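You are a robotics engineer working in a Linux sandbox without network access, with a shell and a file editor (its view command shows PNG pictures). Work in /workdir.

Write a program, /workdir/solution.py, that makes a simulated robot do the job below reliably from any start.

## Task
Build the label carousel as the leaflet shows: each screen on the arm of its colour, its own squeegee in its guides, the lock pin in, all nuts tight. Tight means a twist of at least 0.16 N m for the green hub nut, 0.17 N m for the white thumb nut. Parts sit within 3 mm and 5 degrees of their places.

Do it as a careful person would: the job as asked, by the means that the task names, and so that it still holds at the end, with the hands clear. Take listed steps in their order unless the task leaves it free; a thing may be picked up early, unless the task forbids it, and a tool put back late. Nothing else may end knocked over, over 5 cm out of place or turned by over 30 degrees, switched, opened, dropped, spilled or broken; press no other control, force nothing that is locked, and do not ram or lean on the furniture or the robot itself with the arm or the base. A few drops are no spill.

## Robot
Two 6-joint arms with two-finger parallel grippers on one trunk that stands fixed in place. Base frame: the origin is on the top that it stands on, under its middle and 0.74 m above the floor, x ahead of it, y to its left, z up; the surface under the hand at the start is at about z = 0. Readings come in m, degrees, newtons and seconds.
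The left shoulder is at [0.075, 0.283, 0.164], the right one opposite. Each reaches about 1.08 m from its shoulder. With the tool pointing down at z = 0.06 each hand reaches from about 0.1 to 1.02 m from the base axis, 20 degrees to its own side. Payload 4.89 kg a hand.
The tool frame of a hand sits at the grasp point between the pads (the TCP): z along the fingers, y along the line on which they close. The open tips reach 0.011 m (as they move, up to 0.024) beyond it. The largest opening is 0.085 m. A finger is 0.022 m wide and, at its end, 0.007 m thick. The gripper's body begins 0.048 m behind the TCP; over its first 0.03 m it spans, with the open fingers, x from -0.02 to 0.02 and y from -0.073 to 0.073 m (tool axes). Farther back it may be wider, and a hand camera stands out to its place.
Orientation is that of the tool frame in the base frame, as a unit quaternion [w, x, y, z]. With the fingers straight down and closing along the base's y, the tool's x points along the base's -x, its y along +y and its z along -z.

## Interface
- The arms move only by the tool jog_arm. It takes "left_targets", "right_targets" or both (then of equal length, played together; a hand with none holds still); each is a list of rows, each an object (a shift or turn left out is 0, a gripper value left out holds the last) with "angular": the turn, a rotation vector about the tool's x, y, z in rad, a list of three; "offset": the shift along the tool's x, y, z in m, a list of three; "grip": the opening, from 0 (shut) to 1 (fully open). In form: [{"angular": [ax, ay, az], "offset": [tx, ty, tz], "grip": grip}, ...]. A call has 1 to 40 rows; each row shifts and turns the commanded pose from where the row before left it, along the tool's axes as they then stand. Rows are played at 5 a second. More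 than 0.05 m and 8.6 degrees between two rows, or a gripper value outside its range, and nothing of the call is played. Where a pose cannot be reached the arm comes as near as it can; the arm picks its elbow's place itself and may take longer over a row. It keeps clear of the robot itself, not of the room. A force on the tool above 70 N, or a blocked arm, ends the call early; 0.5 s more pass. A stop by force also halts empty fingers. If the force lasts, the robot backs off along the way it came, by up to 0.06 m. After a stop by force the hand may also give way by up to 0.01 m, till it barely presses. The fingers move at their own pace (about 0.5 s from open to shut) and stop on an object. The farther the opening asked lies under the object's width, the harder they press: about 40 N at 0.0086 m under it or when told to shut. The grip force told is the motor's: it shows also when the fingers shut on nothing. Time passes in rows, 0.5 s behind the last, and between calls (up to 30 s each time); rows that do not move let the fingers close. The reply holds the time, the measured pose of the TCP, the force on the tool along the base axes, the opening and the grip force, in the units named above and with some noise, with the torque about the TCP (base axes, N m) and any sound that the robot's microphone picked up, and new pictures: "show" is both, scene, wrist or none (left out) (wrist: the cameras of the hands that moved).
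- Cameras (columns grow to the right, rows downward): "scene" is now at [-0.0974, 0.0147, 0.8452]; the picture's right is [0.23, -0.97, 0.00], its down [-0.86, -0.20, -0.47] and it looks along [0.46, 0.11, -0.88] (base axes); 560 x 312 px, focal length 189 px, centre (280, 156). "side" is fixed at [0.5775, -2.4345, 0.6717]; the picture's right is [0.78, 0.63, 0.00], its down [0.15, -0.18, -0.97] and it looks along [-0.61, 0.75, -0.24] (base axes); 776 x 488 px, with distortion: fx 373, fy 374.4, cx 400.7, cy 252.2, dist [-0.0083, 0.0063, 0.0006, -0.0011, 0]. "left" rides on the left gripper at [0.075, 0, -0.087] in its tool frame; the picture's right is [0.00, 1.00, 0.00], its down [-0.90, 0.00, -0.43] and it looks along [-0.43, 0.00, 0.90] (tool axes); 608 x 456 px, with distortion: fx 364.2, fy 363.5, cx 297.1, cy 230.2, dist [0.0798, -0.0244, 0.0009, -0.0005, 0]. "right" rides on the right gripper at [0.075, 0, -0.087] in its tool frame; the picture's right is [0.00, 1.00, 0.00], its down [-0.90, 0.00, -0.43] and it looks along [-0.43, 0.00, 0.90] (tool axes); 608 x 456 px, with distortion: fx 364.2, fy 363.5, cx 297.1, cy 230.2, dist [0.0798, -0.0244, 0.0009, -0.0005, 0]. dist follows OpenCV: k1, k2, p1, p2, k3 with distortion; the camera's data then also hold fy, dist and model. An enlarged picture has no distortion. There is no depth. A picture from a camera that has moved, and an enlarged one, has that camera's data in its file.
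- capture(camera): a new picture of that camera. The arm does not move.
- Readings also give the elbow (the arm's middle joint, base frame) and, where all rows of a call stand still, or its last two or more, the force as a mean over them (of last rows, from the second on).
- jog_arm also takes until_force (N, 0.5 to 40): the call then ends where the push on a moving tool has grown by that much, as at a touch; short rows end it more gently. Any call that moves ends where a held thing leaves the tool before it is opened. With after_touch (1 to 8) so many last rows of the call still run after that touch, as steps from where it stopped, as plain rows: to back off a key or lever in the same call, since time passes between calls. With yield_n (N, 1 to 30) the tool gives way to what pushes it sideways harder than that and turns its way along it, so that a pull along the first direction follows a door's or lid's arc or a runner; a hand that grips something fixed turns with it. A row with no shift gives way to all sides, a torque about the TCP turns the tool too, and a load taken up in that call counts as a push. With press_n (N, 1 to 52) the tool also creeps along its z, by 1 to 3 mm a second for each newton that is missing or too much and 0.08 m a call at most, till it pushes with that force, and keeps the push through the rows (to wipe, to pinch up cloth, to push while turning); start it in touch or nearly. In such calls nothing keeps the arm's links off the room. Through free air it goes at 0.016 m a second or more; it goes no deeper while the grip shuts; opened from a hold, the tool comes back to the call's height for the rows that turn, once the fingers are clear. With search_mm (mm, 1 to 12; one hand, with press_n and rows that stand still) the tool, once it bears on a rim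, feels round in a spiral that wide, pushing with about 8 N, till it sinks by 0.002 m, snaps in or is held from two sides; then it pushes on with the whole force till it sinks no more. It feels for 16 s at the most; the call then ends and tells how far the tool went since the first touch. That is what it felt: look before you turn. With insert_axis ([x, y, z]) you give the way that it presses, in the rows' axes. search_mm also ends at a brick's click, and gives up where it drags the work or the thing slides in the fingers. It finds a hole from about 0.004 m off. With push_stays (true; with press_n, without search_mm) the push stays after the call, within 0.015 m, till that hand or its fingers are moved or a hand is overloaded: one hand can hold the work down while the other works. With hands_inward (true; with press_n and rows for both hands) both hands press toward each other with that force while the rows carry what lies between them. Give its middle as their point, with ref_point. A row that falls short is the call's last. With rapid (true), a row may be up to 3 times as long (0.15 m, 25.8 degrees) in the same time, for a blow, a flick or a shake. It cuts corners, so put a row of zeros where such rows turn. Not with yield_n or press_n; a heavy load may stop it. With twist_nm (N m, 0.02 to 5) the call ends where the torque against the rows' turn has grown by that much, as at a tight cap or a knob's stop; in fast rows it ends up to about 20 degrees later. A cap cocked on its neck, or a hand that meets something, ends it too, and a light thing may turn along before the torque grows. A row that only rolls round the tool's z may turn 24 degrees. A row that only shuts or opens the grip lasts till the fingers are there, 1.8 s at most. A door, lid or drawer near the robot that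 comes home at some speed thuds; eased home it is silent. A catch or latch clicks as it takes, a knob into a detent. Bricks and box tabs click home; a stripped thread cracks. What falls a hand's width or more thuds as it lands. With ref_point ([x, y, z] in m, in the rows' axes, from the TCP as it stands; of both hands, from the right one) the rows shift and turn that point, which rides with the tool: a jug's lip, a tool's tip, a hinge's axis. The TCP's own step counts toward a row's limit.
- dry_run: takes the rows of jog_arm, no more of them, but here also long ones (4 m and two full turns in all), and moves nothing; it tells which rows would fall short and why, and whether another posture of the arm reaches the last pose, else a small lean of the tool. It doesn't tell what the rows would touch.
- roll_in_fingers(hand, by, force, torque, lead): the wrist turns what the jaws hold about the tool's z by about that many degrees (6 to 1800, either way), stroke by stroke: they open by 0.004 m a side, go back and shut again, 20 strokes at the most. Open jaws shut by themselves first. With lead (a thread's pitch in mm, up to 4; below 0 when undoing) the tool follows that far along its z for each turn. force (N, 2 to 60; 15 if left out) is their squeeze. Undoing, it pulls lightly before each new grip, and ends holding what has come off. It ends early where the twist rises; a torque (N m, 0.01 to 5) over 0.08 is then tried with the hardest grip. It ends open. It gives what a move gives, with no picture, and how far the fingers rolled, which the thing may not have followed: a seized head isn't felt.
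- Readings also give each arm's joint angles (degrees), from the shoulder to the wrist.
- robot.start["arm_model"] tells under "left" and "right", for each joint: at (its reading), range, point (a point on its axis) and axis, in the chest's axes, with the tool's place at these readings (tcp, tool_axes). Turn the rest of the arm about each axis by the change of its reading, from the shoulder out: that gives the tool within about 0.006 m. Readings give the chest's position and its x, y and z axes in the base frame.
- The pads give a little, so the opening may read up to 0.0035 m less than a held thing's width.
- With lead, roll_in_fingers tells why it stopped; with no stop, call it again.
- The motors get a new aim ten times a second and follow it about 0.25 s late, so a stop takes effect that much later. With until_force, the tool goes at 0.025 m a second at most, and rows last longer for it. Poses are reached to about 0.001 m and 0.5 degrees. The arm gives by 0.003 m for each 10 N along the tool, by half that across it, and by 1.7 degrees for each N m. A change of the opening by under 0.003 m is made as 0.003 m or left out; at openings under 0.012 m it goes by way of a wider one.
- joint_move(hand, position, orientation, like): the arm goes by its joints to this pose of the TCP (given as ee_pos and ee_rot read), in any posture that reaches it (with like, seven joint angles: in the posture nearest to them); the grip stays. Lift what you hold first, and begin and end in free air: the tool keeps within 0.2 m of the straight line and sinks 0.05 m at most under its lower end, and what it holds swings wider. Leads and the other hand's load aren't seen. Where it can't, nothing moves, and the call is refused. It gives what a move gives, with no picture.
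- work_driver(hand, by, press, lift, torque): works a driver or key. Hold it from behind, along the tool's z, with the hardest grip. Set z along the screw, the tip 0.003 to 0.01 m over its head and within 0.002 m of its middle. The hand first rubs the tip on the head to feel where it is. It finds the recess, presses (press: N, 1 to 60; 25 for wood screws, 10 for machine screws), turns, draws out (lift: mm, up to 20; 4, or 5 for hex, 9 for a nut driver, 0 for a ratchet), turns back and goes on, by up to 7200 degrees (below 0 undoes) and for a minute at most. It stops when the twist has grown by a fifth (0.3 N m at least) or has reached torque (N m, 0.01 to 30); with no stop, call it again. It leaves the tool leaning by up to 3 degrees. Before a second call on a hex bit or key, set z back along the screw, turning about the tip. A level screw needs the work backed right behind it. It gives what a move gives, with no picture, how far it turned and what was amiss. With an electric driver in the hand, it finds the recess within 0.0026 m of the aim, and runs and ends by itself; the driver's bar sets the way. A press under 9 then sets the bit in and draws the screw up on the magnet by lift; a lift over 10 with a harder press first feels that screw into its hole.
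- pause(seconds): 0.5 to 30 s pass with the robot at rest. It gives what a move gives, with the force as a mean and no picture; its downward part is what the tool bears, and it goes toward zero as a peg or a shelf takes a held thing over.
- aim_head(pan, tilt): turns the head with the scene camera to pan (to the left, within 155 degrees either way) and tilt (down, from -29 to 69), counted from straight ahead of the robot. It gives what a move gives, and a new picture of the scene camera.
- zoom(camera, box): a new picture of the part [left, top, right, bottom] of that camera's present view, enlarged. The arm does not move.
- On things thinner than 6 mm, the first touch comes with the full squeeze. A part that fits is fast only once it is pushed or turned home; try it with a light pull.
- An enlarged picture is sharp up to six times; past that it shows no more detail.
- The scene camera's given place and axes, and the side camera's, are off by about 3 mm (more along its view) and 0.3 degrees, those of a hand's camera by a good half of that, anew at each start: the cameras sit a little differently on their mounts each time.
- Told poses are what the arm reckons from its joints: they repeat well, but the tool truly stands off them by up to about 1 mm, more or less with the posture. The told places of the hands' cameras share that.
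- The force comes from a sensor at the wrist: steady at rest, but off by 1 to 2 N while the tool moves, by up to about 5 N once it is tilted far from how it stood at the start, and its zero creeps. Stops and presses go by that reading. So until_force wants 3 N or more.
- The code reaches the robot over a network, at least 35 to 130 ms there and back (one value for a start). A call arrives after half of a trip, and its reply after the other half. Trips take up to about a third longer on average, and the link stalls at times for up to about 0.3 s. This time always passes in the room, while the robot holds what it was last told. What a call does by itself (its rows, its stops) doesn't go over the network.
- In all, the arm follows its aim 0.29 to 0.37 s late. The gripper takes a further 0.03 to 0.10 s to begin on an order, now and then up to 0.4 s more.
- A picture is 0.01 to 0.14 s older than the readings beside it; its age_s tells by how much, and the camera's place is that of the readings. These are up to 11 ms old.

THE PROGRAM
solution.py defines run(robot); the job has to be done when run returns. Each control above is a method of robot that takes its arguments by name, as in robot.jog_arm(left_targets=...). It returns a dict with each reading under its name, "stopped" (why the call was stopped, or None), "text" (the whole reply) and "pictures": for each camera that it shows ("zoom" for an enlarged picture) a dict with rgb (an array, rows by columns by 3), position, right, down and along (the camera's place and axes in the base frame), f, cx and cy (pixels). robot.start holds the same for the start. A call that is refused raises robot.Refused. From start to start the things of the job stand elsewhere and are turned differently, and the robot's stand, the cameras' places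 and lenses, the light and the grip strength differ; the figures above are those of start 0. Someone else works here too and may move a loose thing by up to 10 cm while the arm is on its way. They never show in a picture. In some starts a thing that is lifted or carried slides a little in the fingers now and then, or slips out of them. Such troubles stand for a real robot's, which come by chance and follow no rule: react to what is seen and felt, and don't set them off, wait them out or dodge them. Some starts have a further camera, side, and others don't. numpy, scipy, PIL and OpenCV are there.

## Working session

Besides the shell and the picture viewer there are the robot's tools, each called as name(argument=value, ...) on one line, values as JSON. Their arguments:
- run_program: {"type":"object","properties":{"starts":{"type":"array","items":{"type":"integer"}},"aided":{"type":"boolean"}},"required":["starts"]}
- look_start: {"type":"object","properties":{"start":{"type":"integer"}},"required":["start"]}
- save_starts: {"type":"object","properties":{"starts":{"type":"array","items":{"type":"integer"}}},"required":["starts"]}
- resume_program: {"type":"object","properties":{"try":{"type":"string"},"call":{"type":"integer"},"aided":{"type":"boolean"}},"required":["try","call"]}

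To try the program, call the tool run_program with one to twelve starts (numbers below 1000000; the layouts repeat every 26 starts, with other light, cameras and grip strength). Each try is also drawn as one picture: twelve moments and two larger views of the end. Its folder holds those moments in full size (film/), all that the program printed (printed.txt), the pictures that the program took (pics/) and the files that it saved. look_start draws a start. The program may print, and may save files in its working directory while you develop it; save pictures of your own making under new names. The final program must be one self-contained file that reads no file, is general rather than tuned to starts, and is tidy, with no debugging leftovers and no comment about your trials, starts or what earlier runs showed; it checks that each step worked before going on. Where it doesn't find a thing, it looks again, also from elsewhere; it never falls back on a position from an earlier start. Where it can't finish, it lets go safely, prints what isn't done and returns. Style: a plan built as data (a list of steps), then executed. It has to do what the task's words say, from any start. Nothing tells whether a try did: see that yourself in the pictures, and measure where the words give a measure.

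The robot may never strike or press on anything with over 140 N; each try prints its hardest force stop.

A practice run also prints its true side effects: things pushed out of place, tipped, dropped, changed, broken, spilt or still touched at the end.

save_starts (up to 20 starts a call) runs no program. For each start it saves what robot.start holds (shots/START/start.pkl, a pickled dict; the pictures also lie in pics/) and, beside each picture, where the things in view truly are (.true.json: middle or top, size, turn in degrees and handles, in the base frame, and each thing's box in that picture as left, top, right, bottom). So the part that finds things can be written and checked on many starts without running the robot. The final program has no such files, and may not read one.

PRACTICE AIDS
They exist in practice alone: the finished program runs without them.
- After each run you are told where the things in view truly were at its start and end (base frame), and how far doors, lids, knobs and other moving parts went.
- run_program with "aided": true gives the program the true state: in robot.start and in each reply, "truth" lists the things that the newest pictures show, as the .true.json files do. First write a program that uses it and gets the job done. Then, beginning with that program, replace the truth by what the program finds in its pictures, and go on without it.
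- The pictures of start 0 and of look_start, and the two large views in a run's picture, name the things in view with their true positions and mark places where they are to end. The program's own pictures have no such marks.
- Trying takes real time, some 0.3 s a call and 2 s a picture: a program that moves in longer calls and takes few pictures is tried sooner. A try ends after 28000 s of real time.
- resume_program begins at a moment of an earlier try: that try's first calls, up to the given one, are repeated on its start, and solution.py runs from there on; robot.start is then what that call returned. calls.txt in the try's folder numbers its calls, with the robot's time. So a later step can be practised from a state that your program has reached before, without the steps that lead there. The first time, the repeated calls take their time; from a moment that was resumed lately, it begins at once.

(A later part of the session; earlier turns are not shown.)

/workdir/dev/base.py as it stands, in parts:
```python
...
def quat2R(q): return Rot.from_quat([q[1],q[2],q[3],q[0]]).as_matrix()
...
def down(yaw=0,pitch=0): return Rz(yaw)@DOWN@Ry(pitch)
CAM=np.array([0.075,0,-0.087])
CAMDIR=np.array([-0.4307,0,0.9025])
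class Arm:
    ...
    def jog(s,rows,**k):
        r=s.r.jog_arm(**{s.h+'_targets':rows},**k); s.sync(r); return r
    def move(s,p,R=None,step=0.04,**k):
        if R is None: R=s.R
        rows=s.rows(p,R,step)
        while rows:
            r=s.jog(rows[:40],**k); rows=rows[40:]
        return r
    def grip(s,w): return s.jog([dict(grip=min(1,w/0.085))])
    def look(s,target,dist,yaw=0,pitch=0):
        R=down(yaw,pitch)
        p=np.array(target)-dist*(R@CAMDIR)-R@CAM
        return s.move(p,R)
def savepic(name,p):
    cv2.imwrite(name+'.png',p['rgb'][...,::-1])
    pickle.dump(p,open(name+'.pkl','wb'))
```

```bash
cd /workdir/runs/005_start0; ls . *; cat calls.txt | tr '\n' ';'
```

```text
base1_obl.pkl
base1_obl.png
base1_top.pkl
base1_top.png
base2_obl.pkl
base2_obl.png
base2_top.pkl
base2_top.png
block_obl.pkl
block_obl.png
block_top.pkl
block_top.png
calls.txt
film.png
hub_top.pkl
hub_top.png
leaf_a0.pkl
leaf_a0.png
leaf_a1.pkl
leaf_a1.png
leaf_a2.pkl
leaf_a2.png
leaf_a3.pkl
leaf_a3.png
leaf_b0.pkl
leaf_b0.png
leaf_b1.pkl
leaf_b1.png
leaf_b2.pkl
leaf_b2.png
leaf_b3.pkl
leaf_b3.png
leaf_c0.pkl
leaf_c0.png
leaf_c1.pkl
leaf_c1.png
pin_obl.pkl
pin_obl.png
pin_top.pkl
pin_top.png
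platen_obl.pkl
platen_obl.png
platen_top.pkl
platen_top.png
printed.txt
rack_obl.pkl
rack_obl.png
rack_top.pkl
rack_top.png
red_obl.pkl
red_obl.png
red_top.pkl
red_top.png
ring_obl.pkl
ring_obl.png
ring_top.pkl
ring_top.png
rotor_obl.pkl
rotor_obl.png
rotor_top.pkl
rotor_top.png
solution.py
thumb_top.pkl
thumb_top.png

.:
base1_obl.pkl
base1_obl.png
base1_top.pkl
base1_top.png
base2_obl.pkl
base2_obl.png
base2_top.pkl
base2_top.png
block_obl.pkl
block_obl.png
block_top.pkl
block_top.png
calls.txt
film
film.png
hub_top.pkl
hub_top.png
leaf_a0.pkl
leaf_a0.png
leaf_a1.pkl
leaf_a1.png
leaf_a2.pkl
leaf_a2.png
leaf_a3.pkl
leaf_a3.png
leaf_b0.pkl
leaf_b0.png
leaf_b1.pkl
leaf_b1.png
leaf_b2.pkl
leaf_b2.png
leaf_b3.pkl
leaf_b3.png
leaf_c0.pkl
leaf_c0.png
leaf_c1.pkl
leaf_c1.png
pics
pin_obl.pkl
pin_obl.png
pin_top.pkl
pin_top.png
platen_obl.pkl
platen_obl.png
platen_top.pkl
platen_top.png
printed.txt
rack_obl.pkl
rack_obl.png
rack_top.pkl
rack_top.png
red_obl.pkl
red_obl.png
red_top.pkl
red_top.png
ring_obl.pkl
ring_obl.png
ring_top.pkl
ring_top.png
rotor_obl.pkl
rotor_obl.png
rotor_top.pkl
rotor_top.png
solution.py
thumb_top.pkl
thumb_top.png

film:
00_0s.png
01_5s.png
02_10s.png
03_10s.png
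04_17s.png
05_22s.png
06_28s.png
07_34s.png
08_41s.png
09_41s.png
10_47s.png
11_52s.png

pics:
000_left.json
000_left.png
000_right.json
000_right.png
000_scene.json
000_scene.png
000_side.json
000_side.png
002_zoom.json
002_zoom.png
003_zoom.json
003_zoom.png
005_zoom.json
005_zoom.png
006_zoom.json
006_zoom.png
007_zoom.json
007_zoom.png
010_zoom.json
010_zoom.png
011_zoom.json
011_zoom.png
012_zoom.json
012_zoom.png
014_zoom.json
014_zoom.png
015_zoom.json
015_zoom.png
019_zoom.json
019_zoom.png
021_zoom.json
021_zoom.png
023_zoom.json
023_zoom.png
026_zoom.json
026_zoom.png
028_zoom.json
028_zoom.png
031_zoom.json
031_zoom.png
033_zoom.json
033_zoom.png
035_zoom.json
035_zoom.png
038_zoom.json
038_zoom.png
040_zoom.json
040_zoom.png
042_zoom.json
042_zoom.png
045_zoom.json
045_zoom.png
047_zoom.json
047_zoom.png
049_zoom.json
049_zoom.png
052_zoom.json
052_zoom.png
054_zoom.json
054_zoom.png
056_zoom.json
056_zoom.png
059_zoom.json
059_zoom.png
061_zoom.json
061_zoom.png
063_zoom.json
063_zoom.png
1 1.6 s jog_arm;2 1.7 s zoom;3 1.8 s zoom;4 3.2 s jog_arm;5 3.3 s zoom;6 3.4 s zoom;7 3.7 s zoom;8 5.1 s jog_arm;9 5.2 s zoom;10 5.3 s zoom;11 5.4 s zoom;12 6.8 s jog_arm;13 6.9 s zoom;14 7.1 s zoom;15 9.1 s jog_arm;16 10.4 s jog_arm;17 10.5 s zoom;18 12.5 s jog_arm;19 12.6 s zoom;20 14.6 s jog_arm;21 14.7 s zoom;22 16.7 s jog_arm;23 16.8 s zoom;24 20.1 s jog_arm;25 20.2 s zoom;26 22.2 s jog_arm;27 22.3 s zoom;28 23.7 s jog_arm;29 23.8 s zoom;30 25.8 s jog_arm;31 25.9 s zoom;32 28.1 s jog_arm;33 28.2 s zoom;34 30.2 s jog_arm;35 30.3 s zoom;36 32.3 s jog_arm;37 32.4 s zoom;38 34.4 s jog_arm;39 34.5 s zoom;40 37.1 s jog_arm;41 37.1 s zoom;42 38.7 s jog_arm;43 38.8 s zoom;44 41.0 s jog_arm;45 41.1 s zoom;46 42.5 s jog_arm;47 42.6 s zoom;48 45.4 s jog_arm;49 45.5 s zoom;50 47.1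 s jog_arm;51 47.2 s zoom;52 49.7 s jog_arm;53 49.8 s zoom;54 51.8 s jog_arm;55 51.9 s zoom;
```

View /workdir/runs/005_start0/film.png

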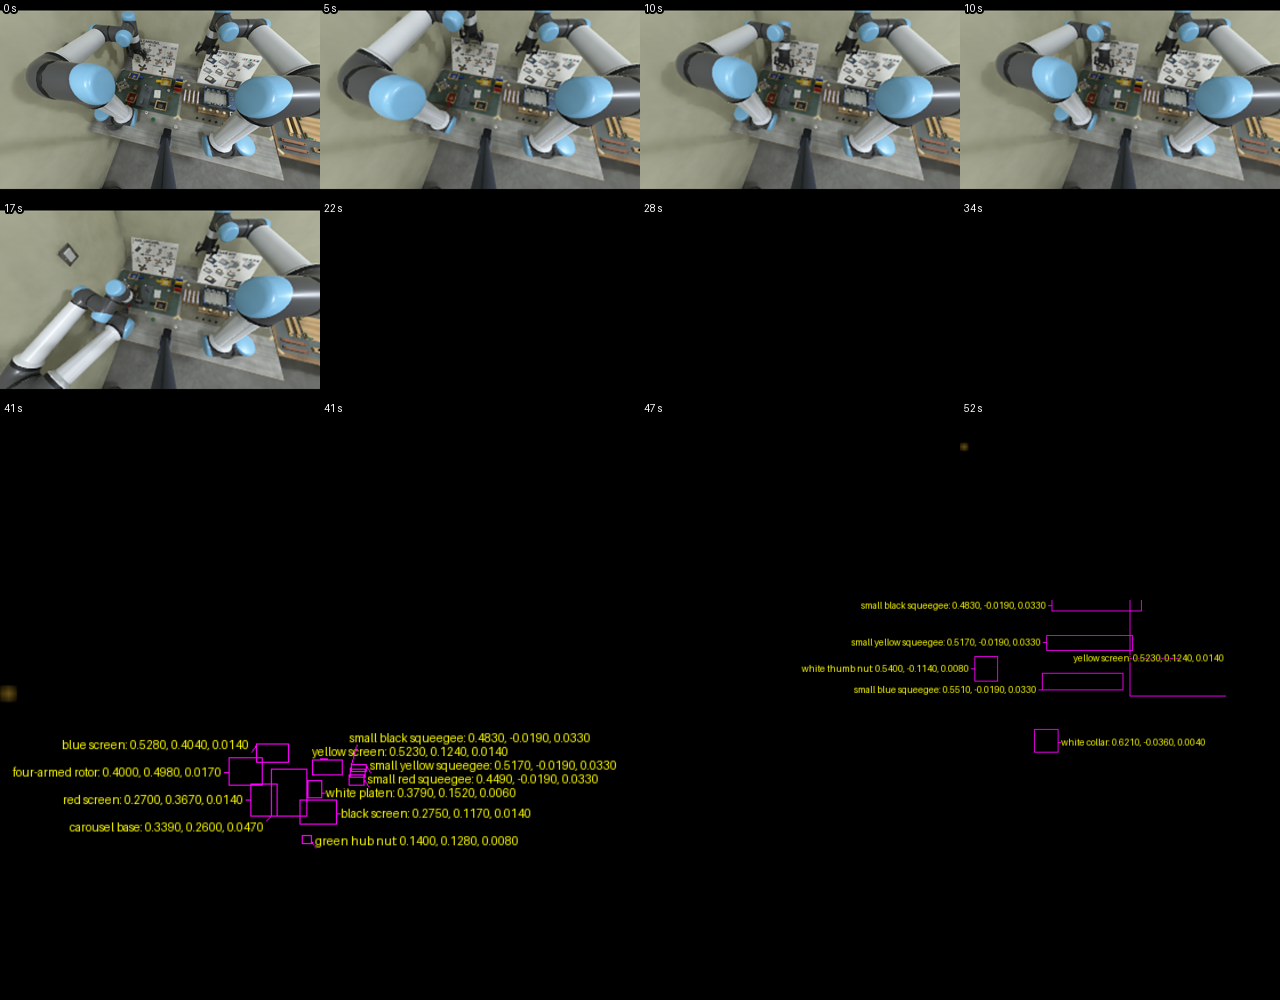

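```bash
cd /workdir/runs/005_start0; python3 -c "
import cv2,numpy as np
def L(n): return cv2.resize(cv2.imread(n+'.png'),(608,456))[::-1,::-1]
cv2.imwrite('/workdir/pics/leafA.png',np.vstack([np.hstack([L('leaf_a0'),L('leaf_a1')]),np.hstack([L('leaf_a2'),L('leaf_a3')])]))
cv2.imwrite('/workdir/pics/leafB.png',np.vstack([np.hstack([L('leaf_b0'),L('leaf_b1'),L('leaf_b2')]),np.hstack([L('leaf_b3'),L('leaf_c0'),L('leaf_c1')])]))
def L(n): return cv2.resize(cv2.imread(n+'.png'),(608,456))
cv2.imwrite('/workdir/pics/baseA.png',np.vstack([np.hstack([L('base1_top'),L('base1_obl')]),np.hstack([L('base2_top'),L('base2_obl')])]))
"; cd /workdir; grep -o '{"name": "light switch[^}]*}' shots/*/pics/*.true.json; python3 - <<'EOF'
import json,glob
names=set()
for f in glob.glob('/workdir/shots/*/pics/*.true.json'):
    for t in json.load(open(f))['things']: names.add((t['name'],str(t.get('size'))))
for n in sorted(names): print(n)
EOF
```

```text
shots/14/pics/000_left.true.json:{"name": "light switch rocker", "centre": [0.2, 0.535, 0.453], "handles": [[0.2, 0.535, 0.433]], "moves": "turns", "axis": [1.0, 0.0, 0.0], "pivot": [0.2, 0.536, 0.453], "now": 7.0, "shut_open": [-7.0, 7.0]}
shots/14/pics/000_right.true.json:{"name": "light switch rocker", "centre": [0.2, 0.535, 0.453], "handles": [[0.2, 0.535, 0.433]], "moves": "turns", "axis": [1.0, 0.0, 0.0], "pivot": [0.2, 0.536, 0.453], "now": 7.0, "shut_open": [-7.0, 7.0]}
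shots/14/pics/000_scene.true.json:{"name": "light switch rocker", "centre": [0.2, 0.535, 0.453], "handles": [[0.2, 0.535, 0.433]], "moves": "turns", "axis": [1.0, 0.0, 0.0], "pivot": [0.2, 0.536, 0.453], "now": 7.0, "shut_open": [-7.0, 7.0], "box": [490, 91, 500, 99]}
shots/14/pics/000_side.true.json:{"name": "light switch rocker", "centre": [0.2, 0.535, 0.453], "handles": [[0.2, 0.535, 0.433]], "moves": "turns", "axis": [1.0, 0.0, 0.0], "pivot": [0.2, 0.536, 0.453], "now": 7.0, "shut_open": [-7.0, 7.0]}
('black screen', '[0.084, 0.147, 0.028]')
('blue screen', '[0.084, 0.147, 0.028]')
('brass bearing ring', '[0.032, 0.032, 0.008]')
('carousel base', '[0.1, 0.222, 0.094]')
('carousel leaflet', '[0.42, 0.193, 0.265]')
('exposure tube', '[0.016, 0.136, 0.016]')
('four-armed rotor', '[0.154, 0.154, 0.034]')
('green hub nut', '[0.034, 0.034, 0.015]')
('light switch rocker', 'None')
('orange lock pin', '[0.014, 0.014, 0.036]')
('red screen', '[0.084, 0.147, 0.028]')
('small black squeegee', '[0.063, 0.01, 0.054]')
('small blue squeegee', '[0.063, 0.01, 0.054]')
('small red squeegee', '[0.063, 0.01, 0.054]')
('small yellow squeegee', '[0.063, 0.01, 0.054]')
('white collar', '[0.026, 0.026, 0.008]')
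('white platen', '[0.056, 0.08, 0.012]')
('white thumb nut', '[0.024, 0.024, 0.015]')
('yellow screen', '[0.084, 0.147, 0.028]')
```

View /workdir/pics/leafA.png

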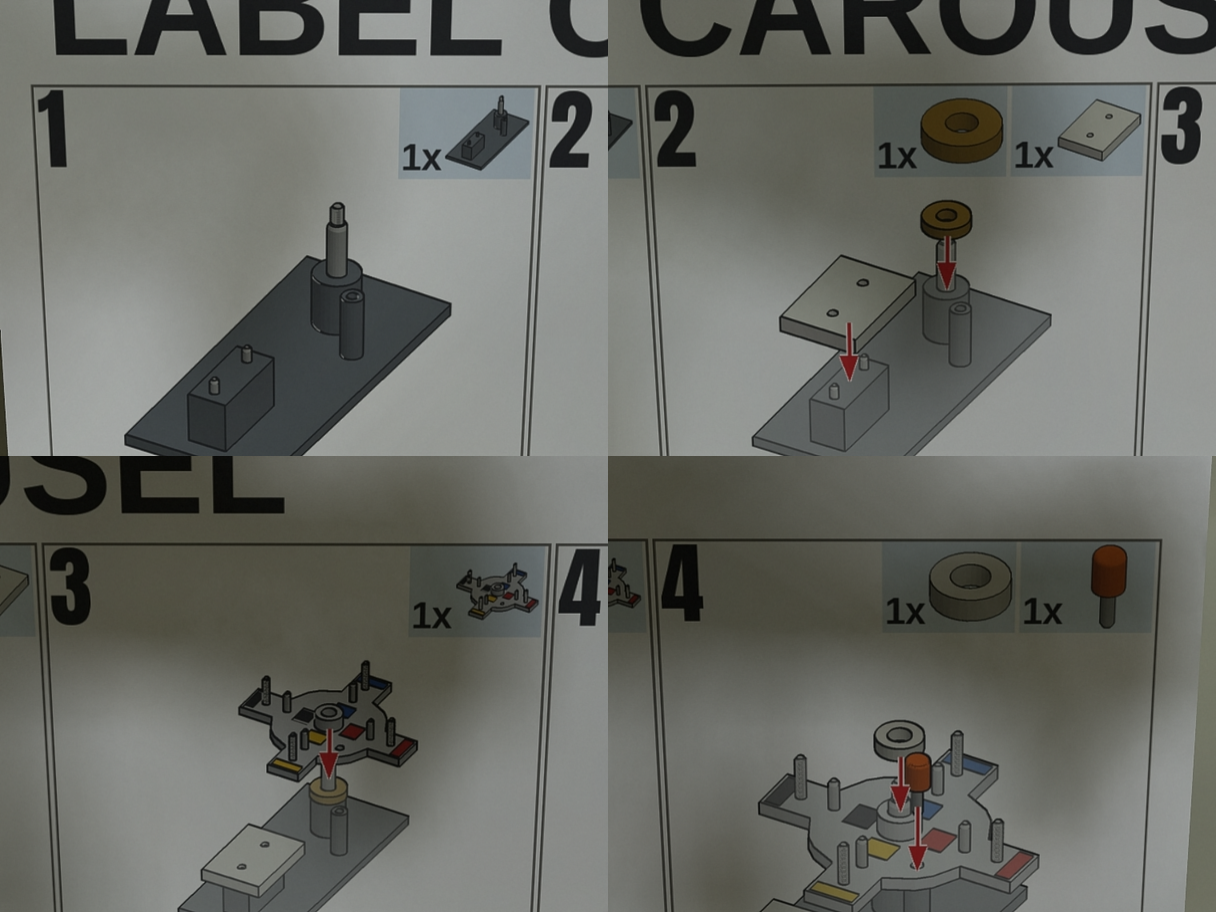

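View /workdir/pics/leafB.png

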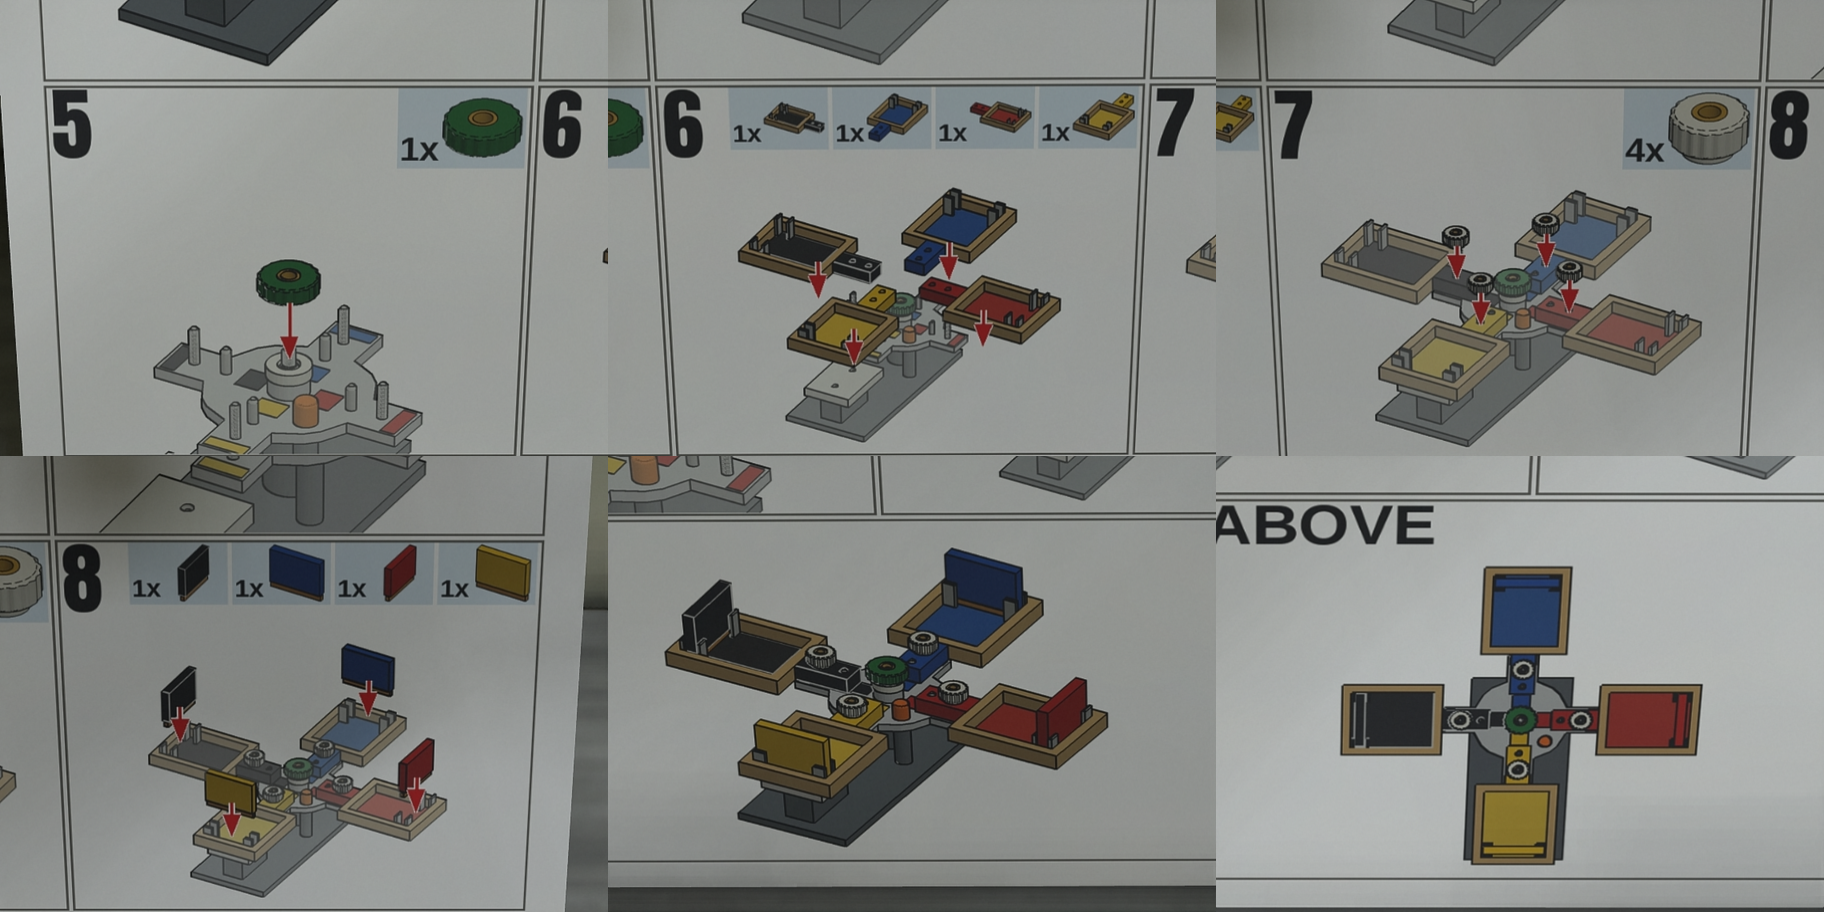

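View /workdir/pics/baseA.png

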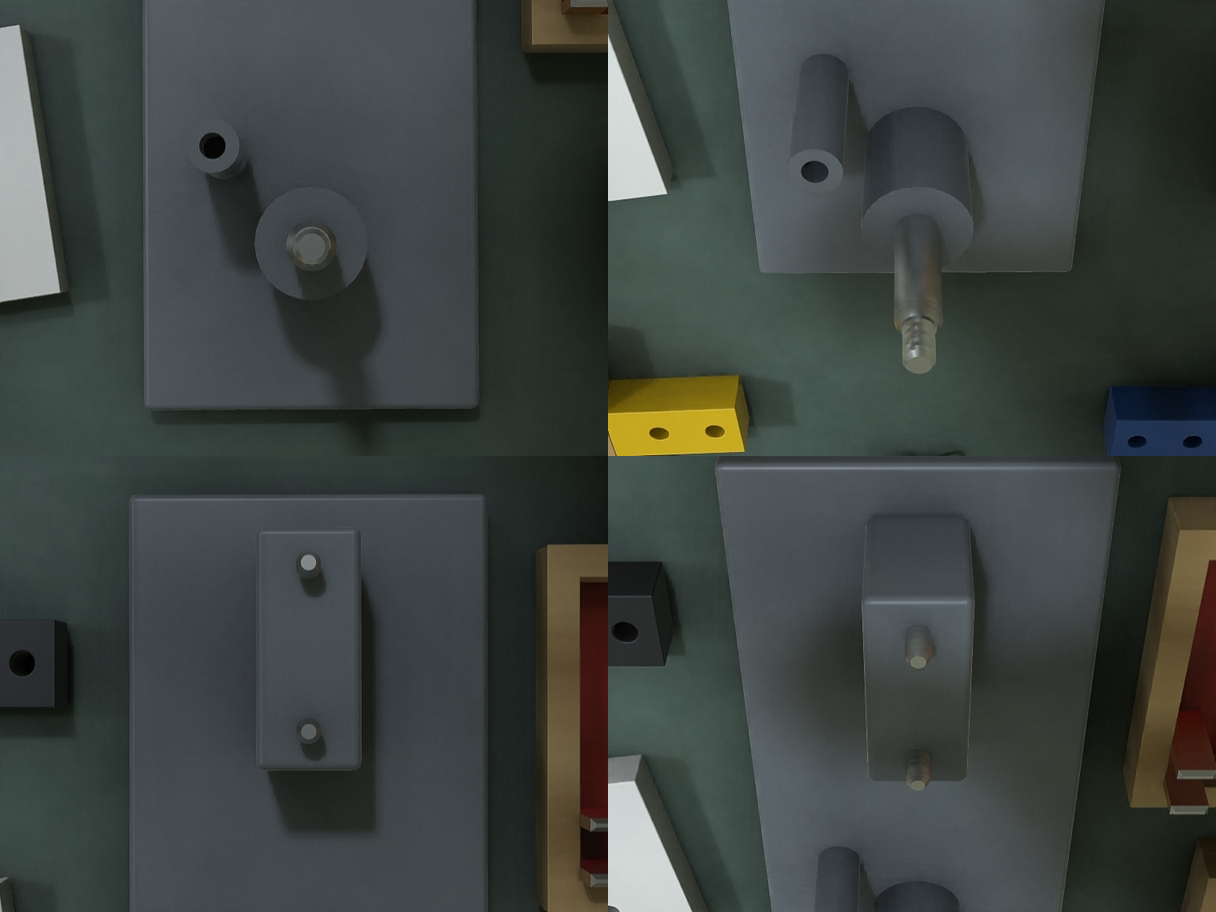

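```bash
cd /workdir; python3 -c "
import cv2,numpy as np,pickle
for name,ss in (('a',range(0,9)),('b',range(9,18)),('c',range(18,26))):
    im=[]
    for s in ss:
        d=pickle.load(open(f'shots/{s}/start.pkl','rb')); i=d['pictures']['scene']['rgb'][...,::-1].copy(); i=cv2.resize(i,(640,357),interpolation=cv2.INTER_CUBIC); cv2.putText(i,str(s),(5,25),0,1,(0,0,255),2); im.append(i)
    while len(im)<9: im.append(im[0]*0)
    cv2.imwrite(f'pics/scenes_{name}.png',np.vstack([np.hstack(im[i*3:i*3+3]) for i in range(3)]))
"
```

```text
(no output)
```

View /workdir/pics/scenes_a.png

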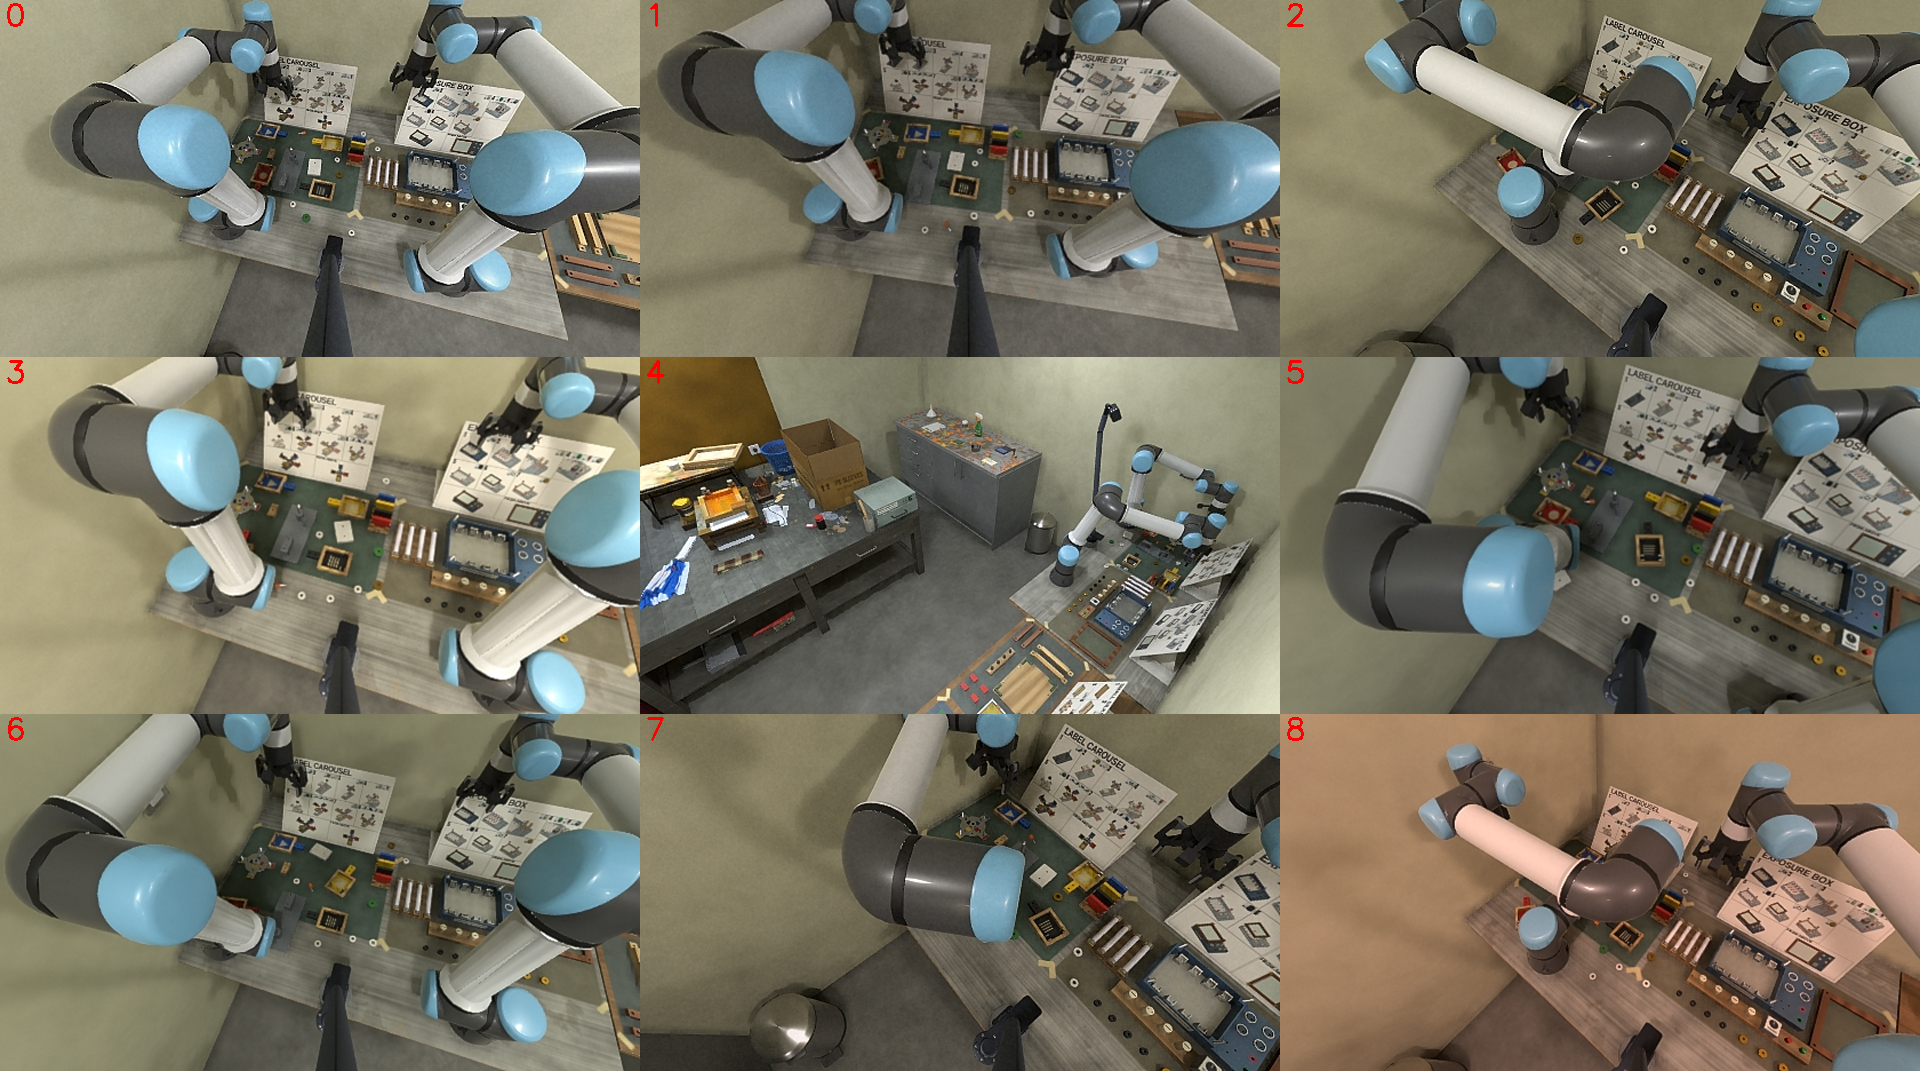

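View /workdir/pics/scenes_b.png

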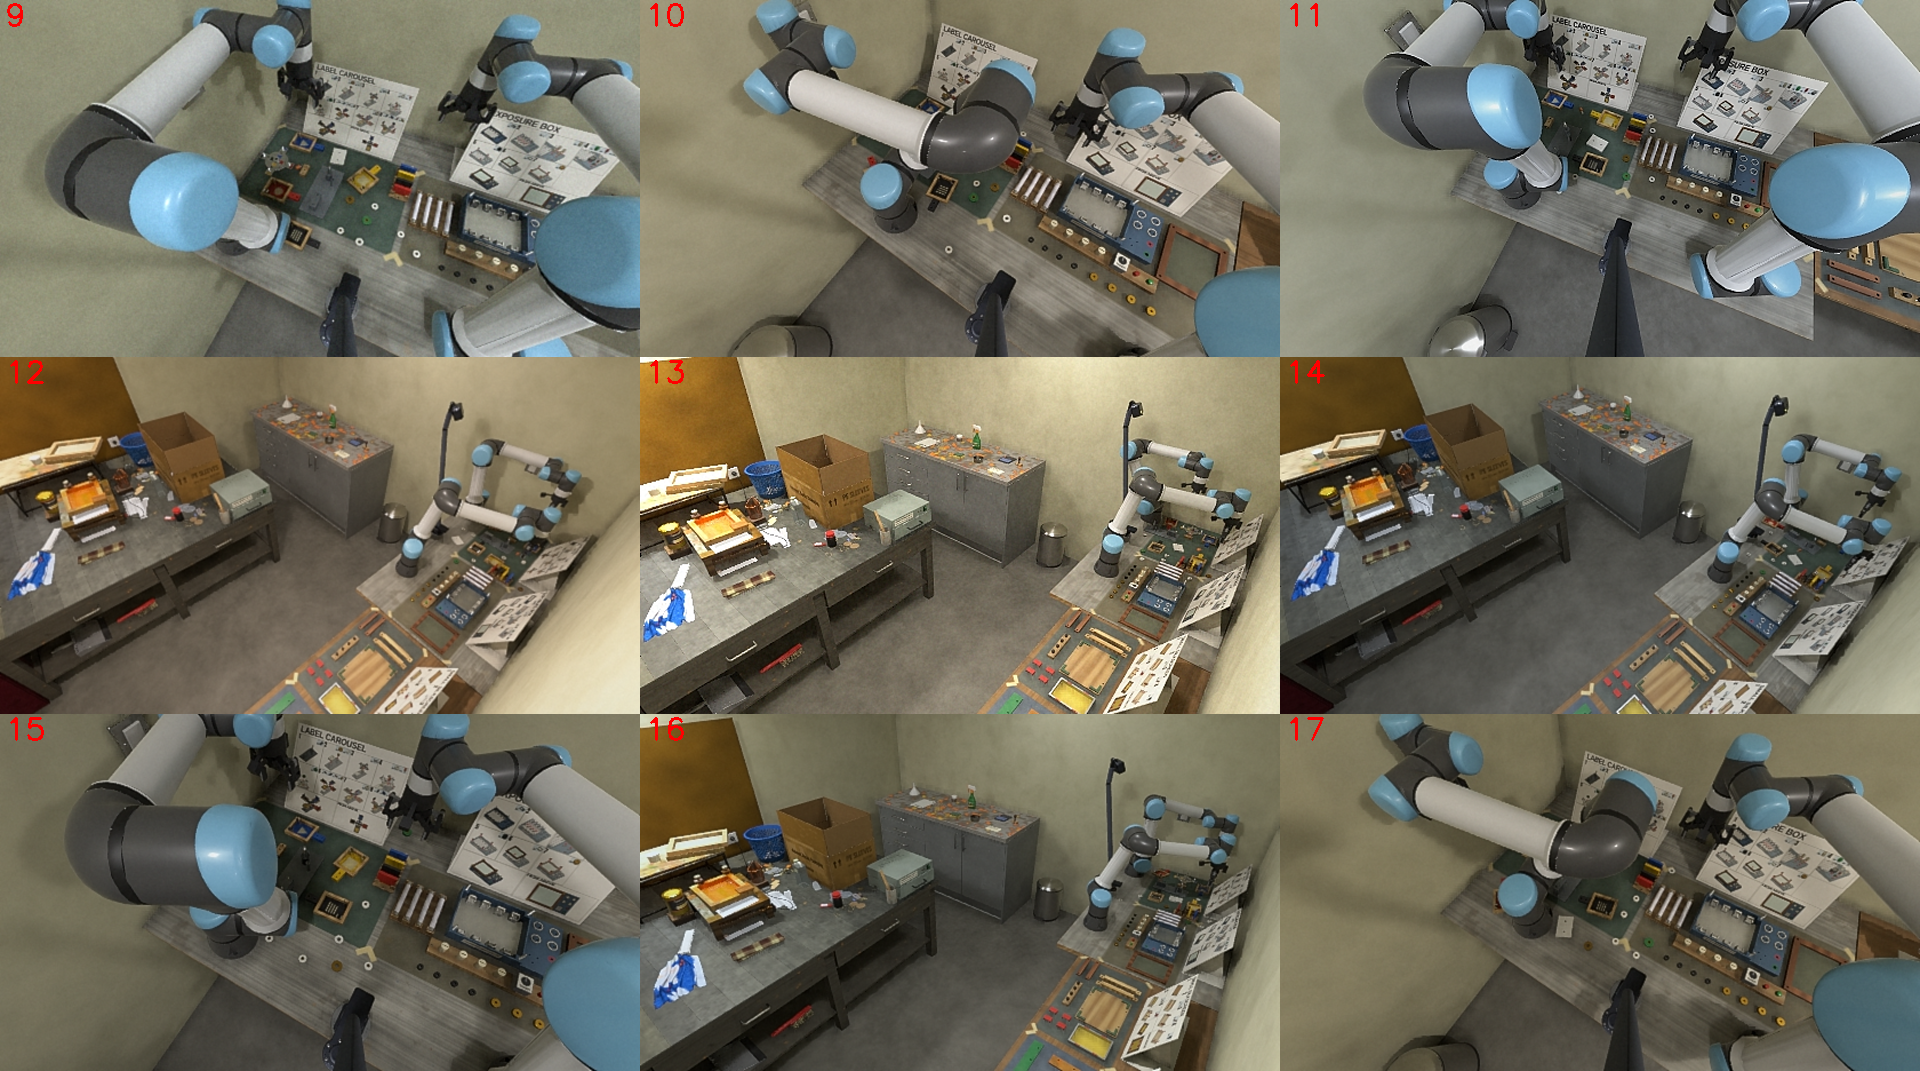

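View /workdir/pics/scenes_c.png

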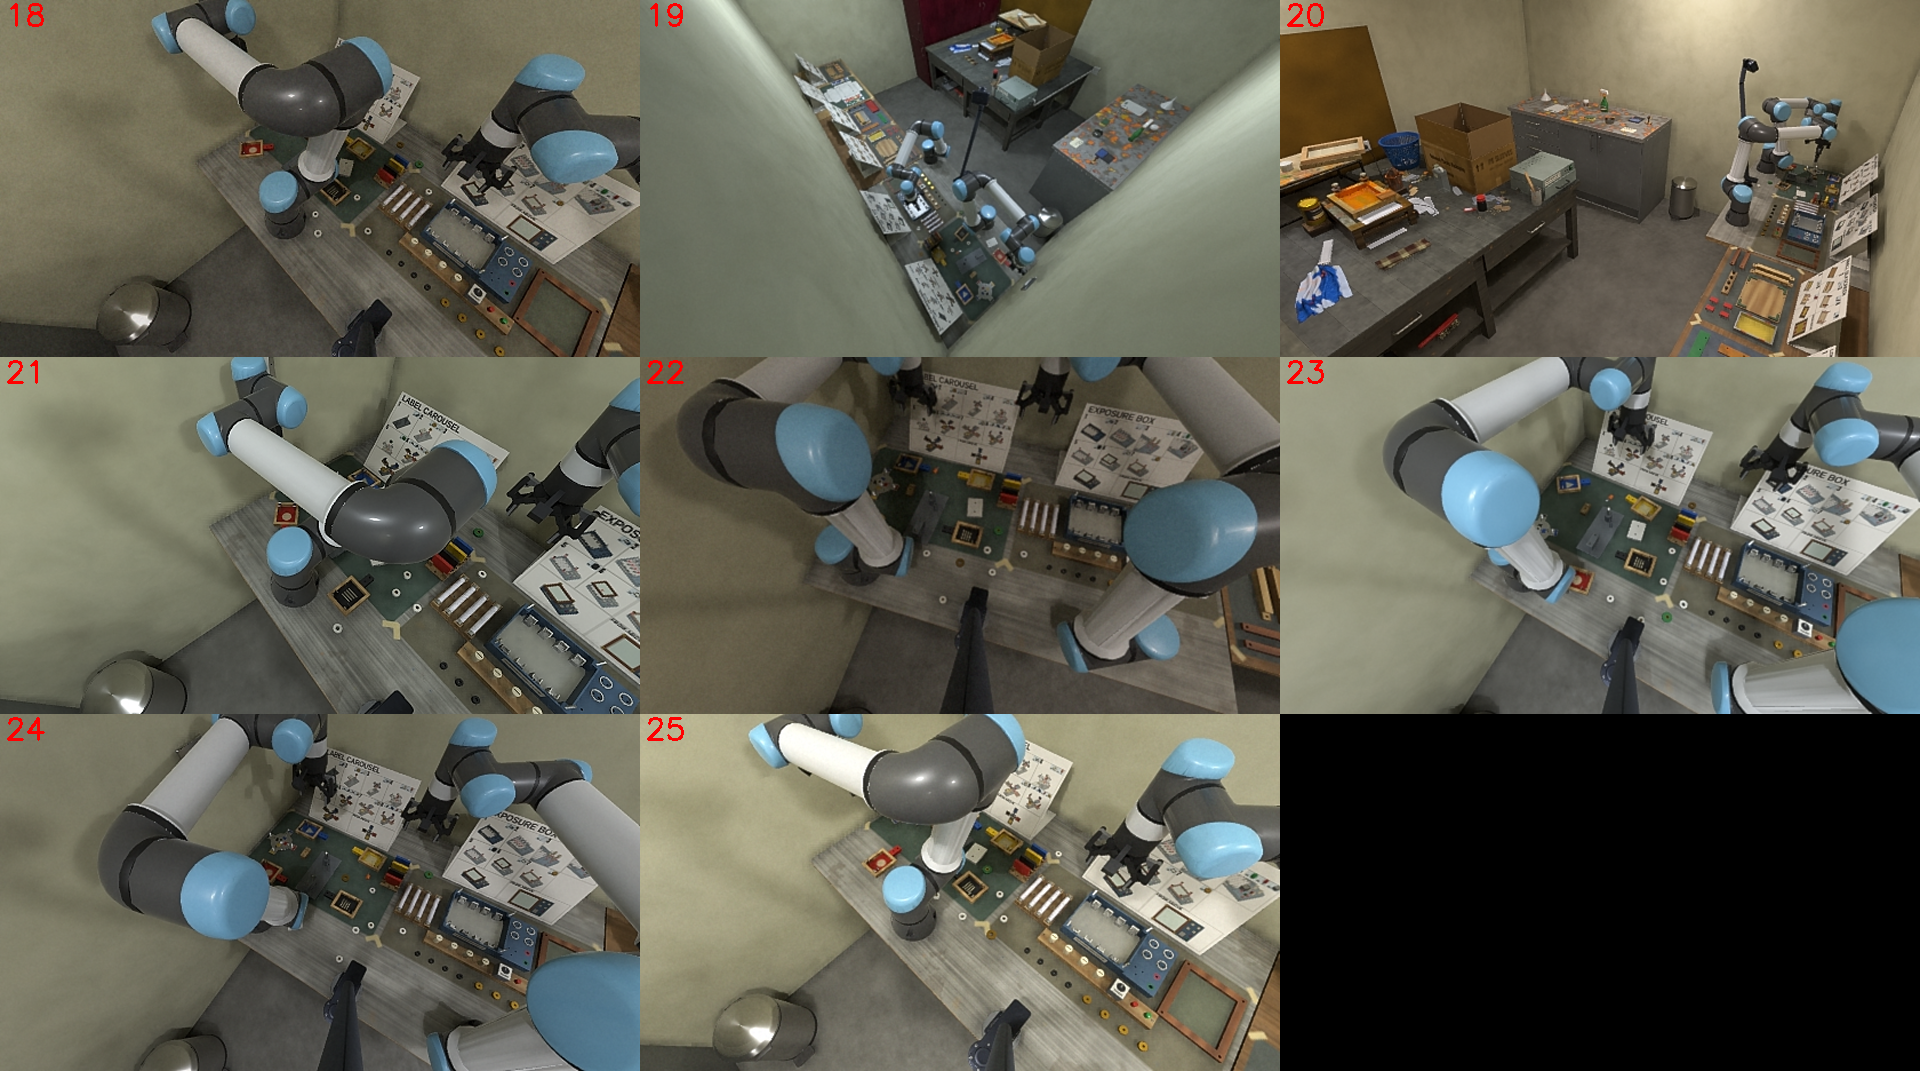

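```bash
cd /workdir
cat > dev/kin0.py <<'EOF'
def ik0(side,p,R):
    M=np.array([1,side,1.]); p=np.array(p)*M; R=M[:,None]*R*M[None,:]
    W=p-0.242*R[:,2]-[0.06,0.42,0.164]; rho=np.hypot(W[0],W[1]); phi=np.arctan2(W[1],W[0])+np.arcsin(0.134/rho)
    u=np.array([np.cos(phi),np.sin(phi),0]); l=np.array([-u[1],u[0],0]); z=R[:,2]
    de=np.arcsin(z@l); a=np.arctan2(-z@u,-z[2]); d=np.cos(a)*u-np.sin(a)*np.array([0,0,1.])
    r=W@u-0.1*np.cos(a); h=W[2]+0.1*np.sin(a)
    q3=np.arccos((r*r+h*h-0.425**2-0.392**2)/(2*0.425*0.392)); q2=np.arctan2(r,h)-np.arctan2(0.392*np.sin(q3),0.425+0.392*np.cos(q3))
    q6=np.arctan2(np.cross(-d,R[:,0])@-z,-d@R[:,0])
    B=np.array([0.06,0.42,0.164]); el=B+0.425*(np.sin(q2)*u+[0,0,np.cos(q2)]); w1=B+r*u+[0,0,h]
    return np.degrees([-phi,q2,q3,q2+q3-a,de+np.pi/2,q6]).round(1), max(el[1],w1[1])+0.06
EOF
cat dev/base.py dev/kin0.py > /tmp/t.py; cat >> /tmp/t.py <<'EOF'
print(ik0(1,[0.5255, 0.26, 0.397],quat2R([0.104, 0.0, 0.995, 0.003])))
print(ik0(1,[0.4001, 0.2602, 0.3498],quat2R([-0.218, -0.001, 0.976, -0.003])))
print(ik0(-1,[0.593, -0.1468, 0.3061],quat2R([0, 0.0, 1, 0.0])))
def lookpose(target,dist,yaw,pitch):
    R=down(yaw,pitch); return np.array(target)-dist*(R@CAMDIR)-R@CAM,R
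for n,a in dict(rotor1=([0.4,0.498,0.01],0.36,90,5),rotor2=([0.4,0.498,0.01],0.33,90,-25),rotor3=([0.4,0.498,0.01],0.33,135,-20),block=([0.39,0.37,0.01],0.3,90,15),block2=([0.39,0.37,0.01],0.3,90,-25),red=([0.27,0.367,0.014],0.3,90,10),blue=([0.528,0.404,0.014],0.3,90,10),y1=([0.523,0.124,0.014],0.3,0,25),y2=([0.523,0.124,0.014],0.3,0,-25),y3=([0.523,0.124,0.014],0.3,-90,-25)).items():
    p,R=lookpose(*a); print(n,p.round(3),ik0(1,p,R))
EOF
python3 /tmp/t.py
```

```text
(array([ 3.7, -8.6, 94.4, 97.7, 91.1,  3.6]), np.float64(0.4841537287515689))
(array([ 3.1, -4.2, 90.7, 61.4, 88.3,  2.9]), np.float64(0.4816731783562643))
(array([14.2, 12.6, 81.8, 94.5, 90. , 14.2]), np.float64(0.45718191462162033))
rotor1 [0.4   0.439 0.254] (array([-29.8, -24.1, 121.8,  95.2,  85.7,  60.1]), np.float64(0.5868021986646388))
rotor2 [0.4   0.348 0.173] (array([  6.6, -12.1, 129.8, 114.6, 114.8,  97.3]), np.float64(0.49024757915978046))
rotor3 [0.496 0.402 0.185] (array([ -6.8,   3.2, 109.9, 100.4, 105.6, 130. ]), np.float64(0.5254076695292791))
block [0.39  0.365 0.202] (array([-25.3, -24.4, 129.8,  98.9,  76.5,  63.9]), np.float64(0.5664937753649395))
block2 [0.39  0.243 0.154] (array([ 22.2,  -3.5, 123.8, 110.4, 113. , 114.2]), np.float64(0.4897942783553903))
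red [0.27  0.346 0.204] (array([-30.3, -50.2, 137.9,  82.7,  81.4,  59.3]), np.float64(0.512959885286554))
blue [0.528 0.383 0.204] (array([-17.2,  -2.3, 113.4, 108.1,  80.5,  72.6]), np.float64(0.5830360140590054))
y1 [0.552 0.124 0.203] (array([14.8, 24.5, 78.3, 78.5, 83.8, 13.5]), np.float64(0.4348144625861901))
y2 [0.396 0.124 0.158] (array([ 30.9,  -6. , 135.1, 150.8, 102.5,  28.5]), np.float64(0.5029216680473326))
y3 [0.523 0.251 0.158] (array([ -8.4,   1.9, 119.6, 117.6,  65.3, -99.3]), np.float64(0.5310112186666762))
```

```bash
cd /workdir; cat >> dev/base.py <<'EOF'
def proj(p,X):
    d=np.array(X)-p['position']; z=d@p['along']
    return p['cx']+p['f']*(d@p['right'])/z, p['cy']+p['f']*(d@p['down'])/z, z
def zoomat(robot,L,X,half,name):
    R=L.R; 
    cam=dict(position=L.p+R@CAM,right=R@[0,1,0],down=R@[-0.9025,0,-0.4307],along=R@CAMDIR,f=364.2,cx=297.1,cy=230.2)
    u,v,z=proj(cam,X); h=half*364/z
    box=[u-h*4/3,v-h,u+h*4/3,v+h]
    r=robot.zoom(camera=L.h,box=[int(round(b)) for b in box]); savepic(name,r['pictures']['zoom']); return r
EOF
cat dev/base.py > solution.py; cat >> solution.py <<'EOF'
def run(robot):
    L=Arm(robot,'left'); Rr=Arm(robot,'right')
    views=dict(rotor=([0.4,0.498,0.01],0.09,[(0.36,90,-3),(0.33,90,-30),(0.33,135,-25)]),
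      base=([0.4,0.26,0.05],0.06,[(0.3,90,25),(0.3,90,-30),(0.3,0,-20),(0.3,0,25)]),
      base2=([0.28,0.26,0.03],0.06,[(0.3,90,25),(0.3,90,-25)]),
      block=([0.39,0.37,0.01],0.04,[(0.3,90,12),(0.3,90,-25)]),
      platen=([0.379,0.152,0.006],0.05,[(0.3,0,25),(0.3,0,-20)]),
      ring=([0.366,0.036,0.004],0.025,[(0.25,0,25),(0.25,0,-25)]),
      thumb=([0.438,0.06,0.008],0.025,[(0.25,0,25),(0.25,0,-25)]),
      collar=([0.621,-0.036,0.004],0.025,[(0.28,0,10),(0.28,0,-25)]),
      pin=([0.556,0.262,0.007],0.03,[(0.28,0,15),(0.28,0,-20)]),
      yellow=([0.523,0.124,0.014],0.07,[(0.3,0,22),(0.3,0,-25),(0.3,-90,-25)]),
      rack=([0.5,-0.019,0.03],0.09,[(0.33,0,20),(0.33,0,-20),(0.33,-90,-30)]))
    Rr.move([0.4,-0.45,0.3])
    for n,(X,h,vs) in views.items():
        for i,v in enumerate(vs):
            L.look(X,*v); zoomat(robot,L,X,h,'%s_%d'%(n,i))
            if n=='rotor' and i==1: savepic('wall',robot.capture(camera='left')['pictures']['left'])
    L.move([0.45,0.3,0.3],down(0))
    for i,v in enumerate([(0.25,90,25),(0.25,90,-30)]):
        Rr.look([0.14,0.128,0.008],*v); zoomat(robot,Rr,[0.14,0.128,0.008],0.028,'hub_%d'%i)
    Rr.move([0.4,-0.2,0.3],down(90))
    # the left gripper seen from the right hand
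    L.move([0.45,0.25,0.25],down(0))
    Rr.look([0.45,0.25,0.32],0.45,90,-55)
    print(Rr.last['text'])
    zoomat(robot,Rr,[0.45,0.25,0.33],0.13,'grip_side')
    L.move([0.45,0.25,0.25],down(90))
    for w in (0.085,0.045,0.024,0.01):
        L.grip(w); print(w,L.last['left_opening'])
        zoomat(robot,Rr,[0.45,0.25,0.30],0.1,'grip_%d'%(w*1000))
    Rr.move([0.4,-0.3,0.3],down(90))
    for w in (0.085,0.06,0.04,0.03,0.015):
        L.move([0.52,0.29,0.04],down(0)) ; L.grip(w)
        r=L.jog([dict(offset=[0,0,0.002])]*17,until_force=4)
        print(w,r['left_ee_pos'],r['left_ft_force'],r['left_opening'],r['stopped'])
    L.move([0.5,0.3,0.2])
EOF
sed -i 's/\[0.52,0.29,0.04\],down(0)/[0.49,0.265,0.04],down(0)/' solution.py
```

```text
(no output)
```

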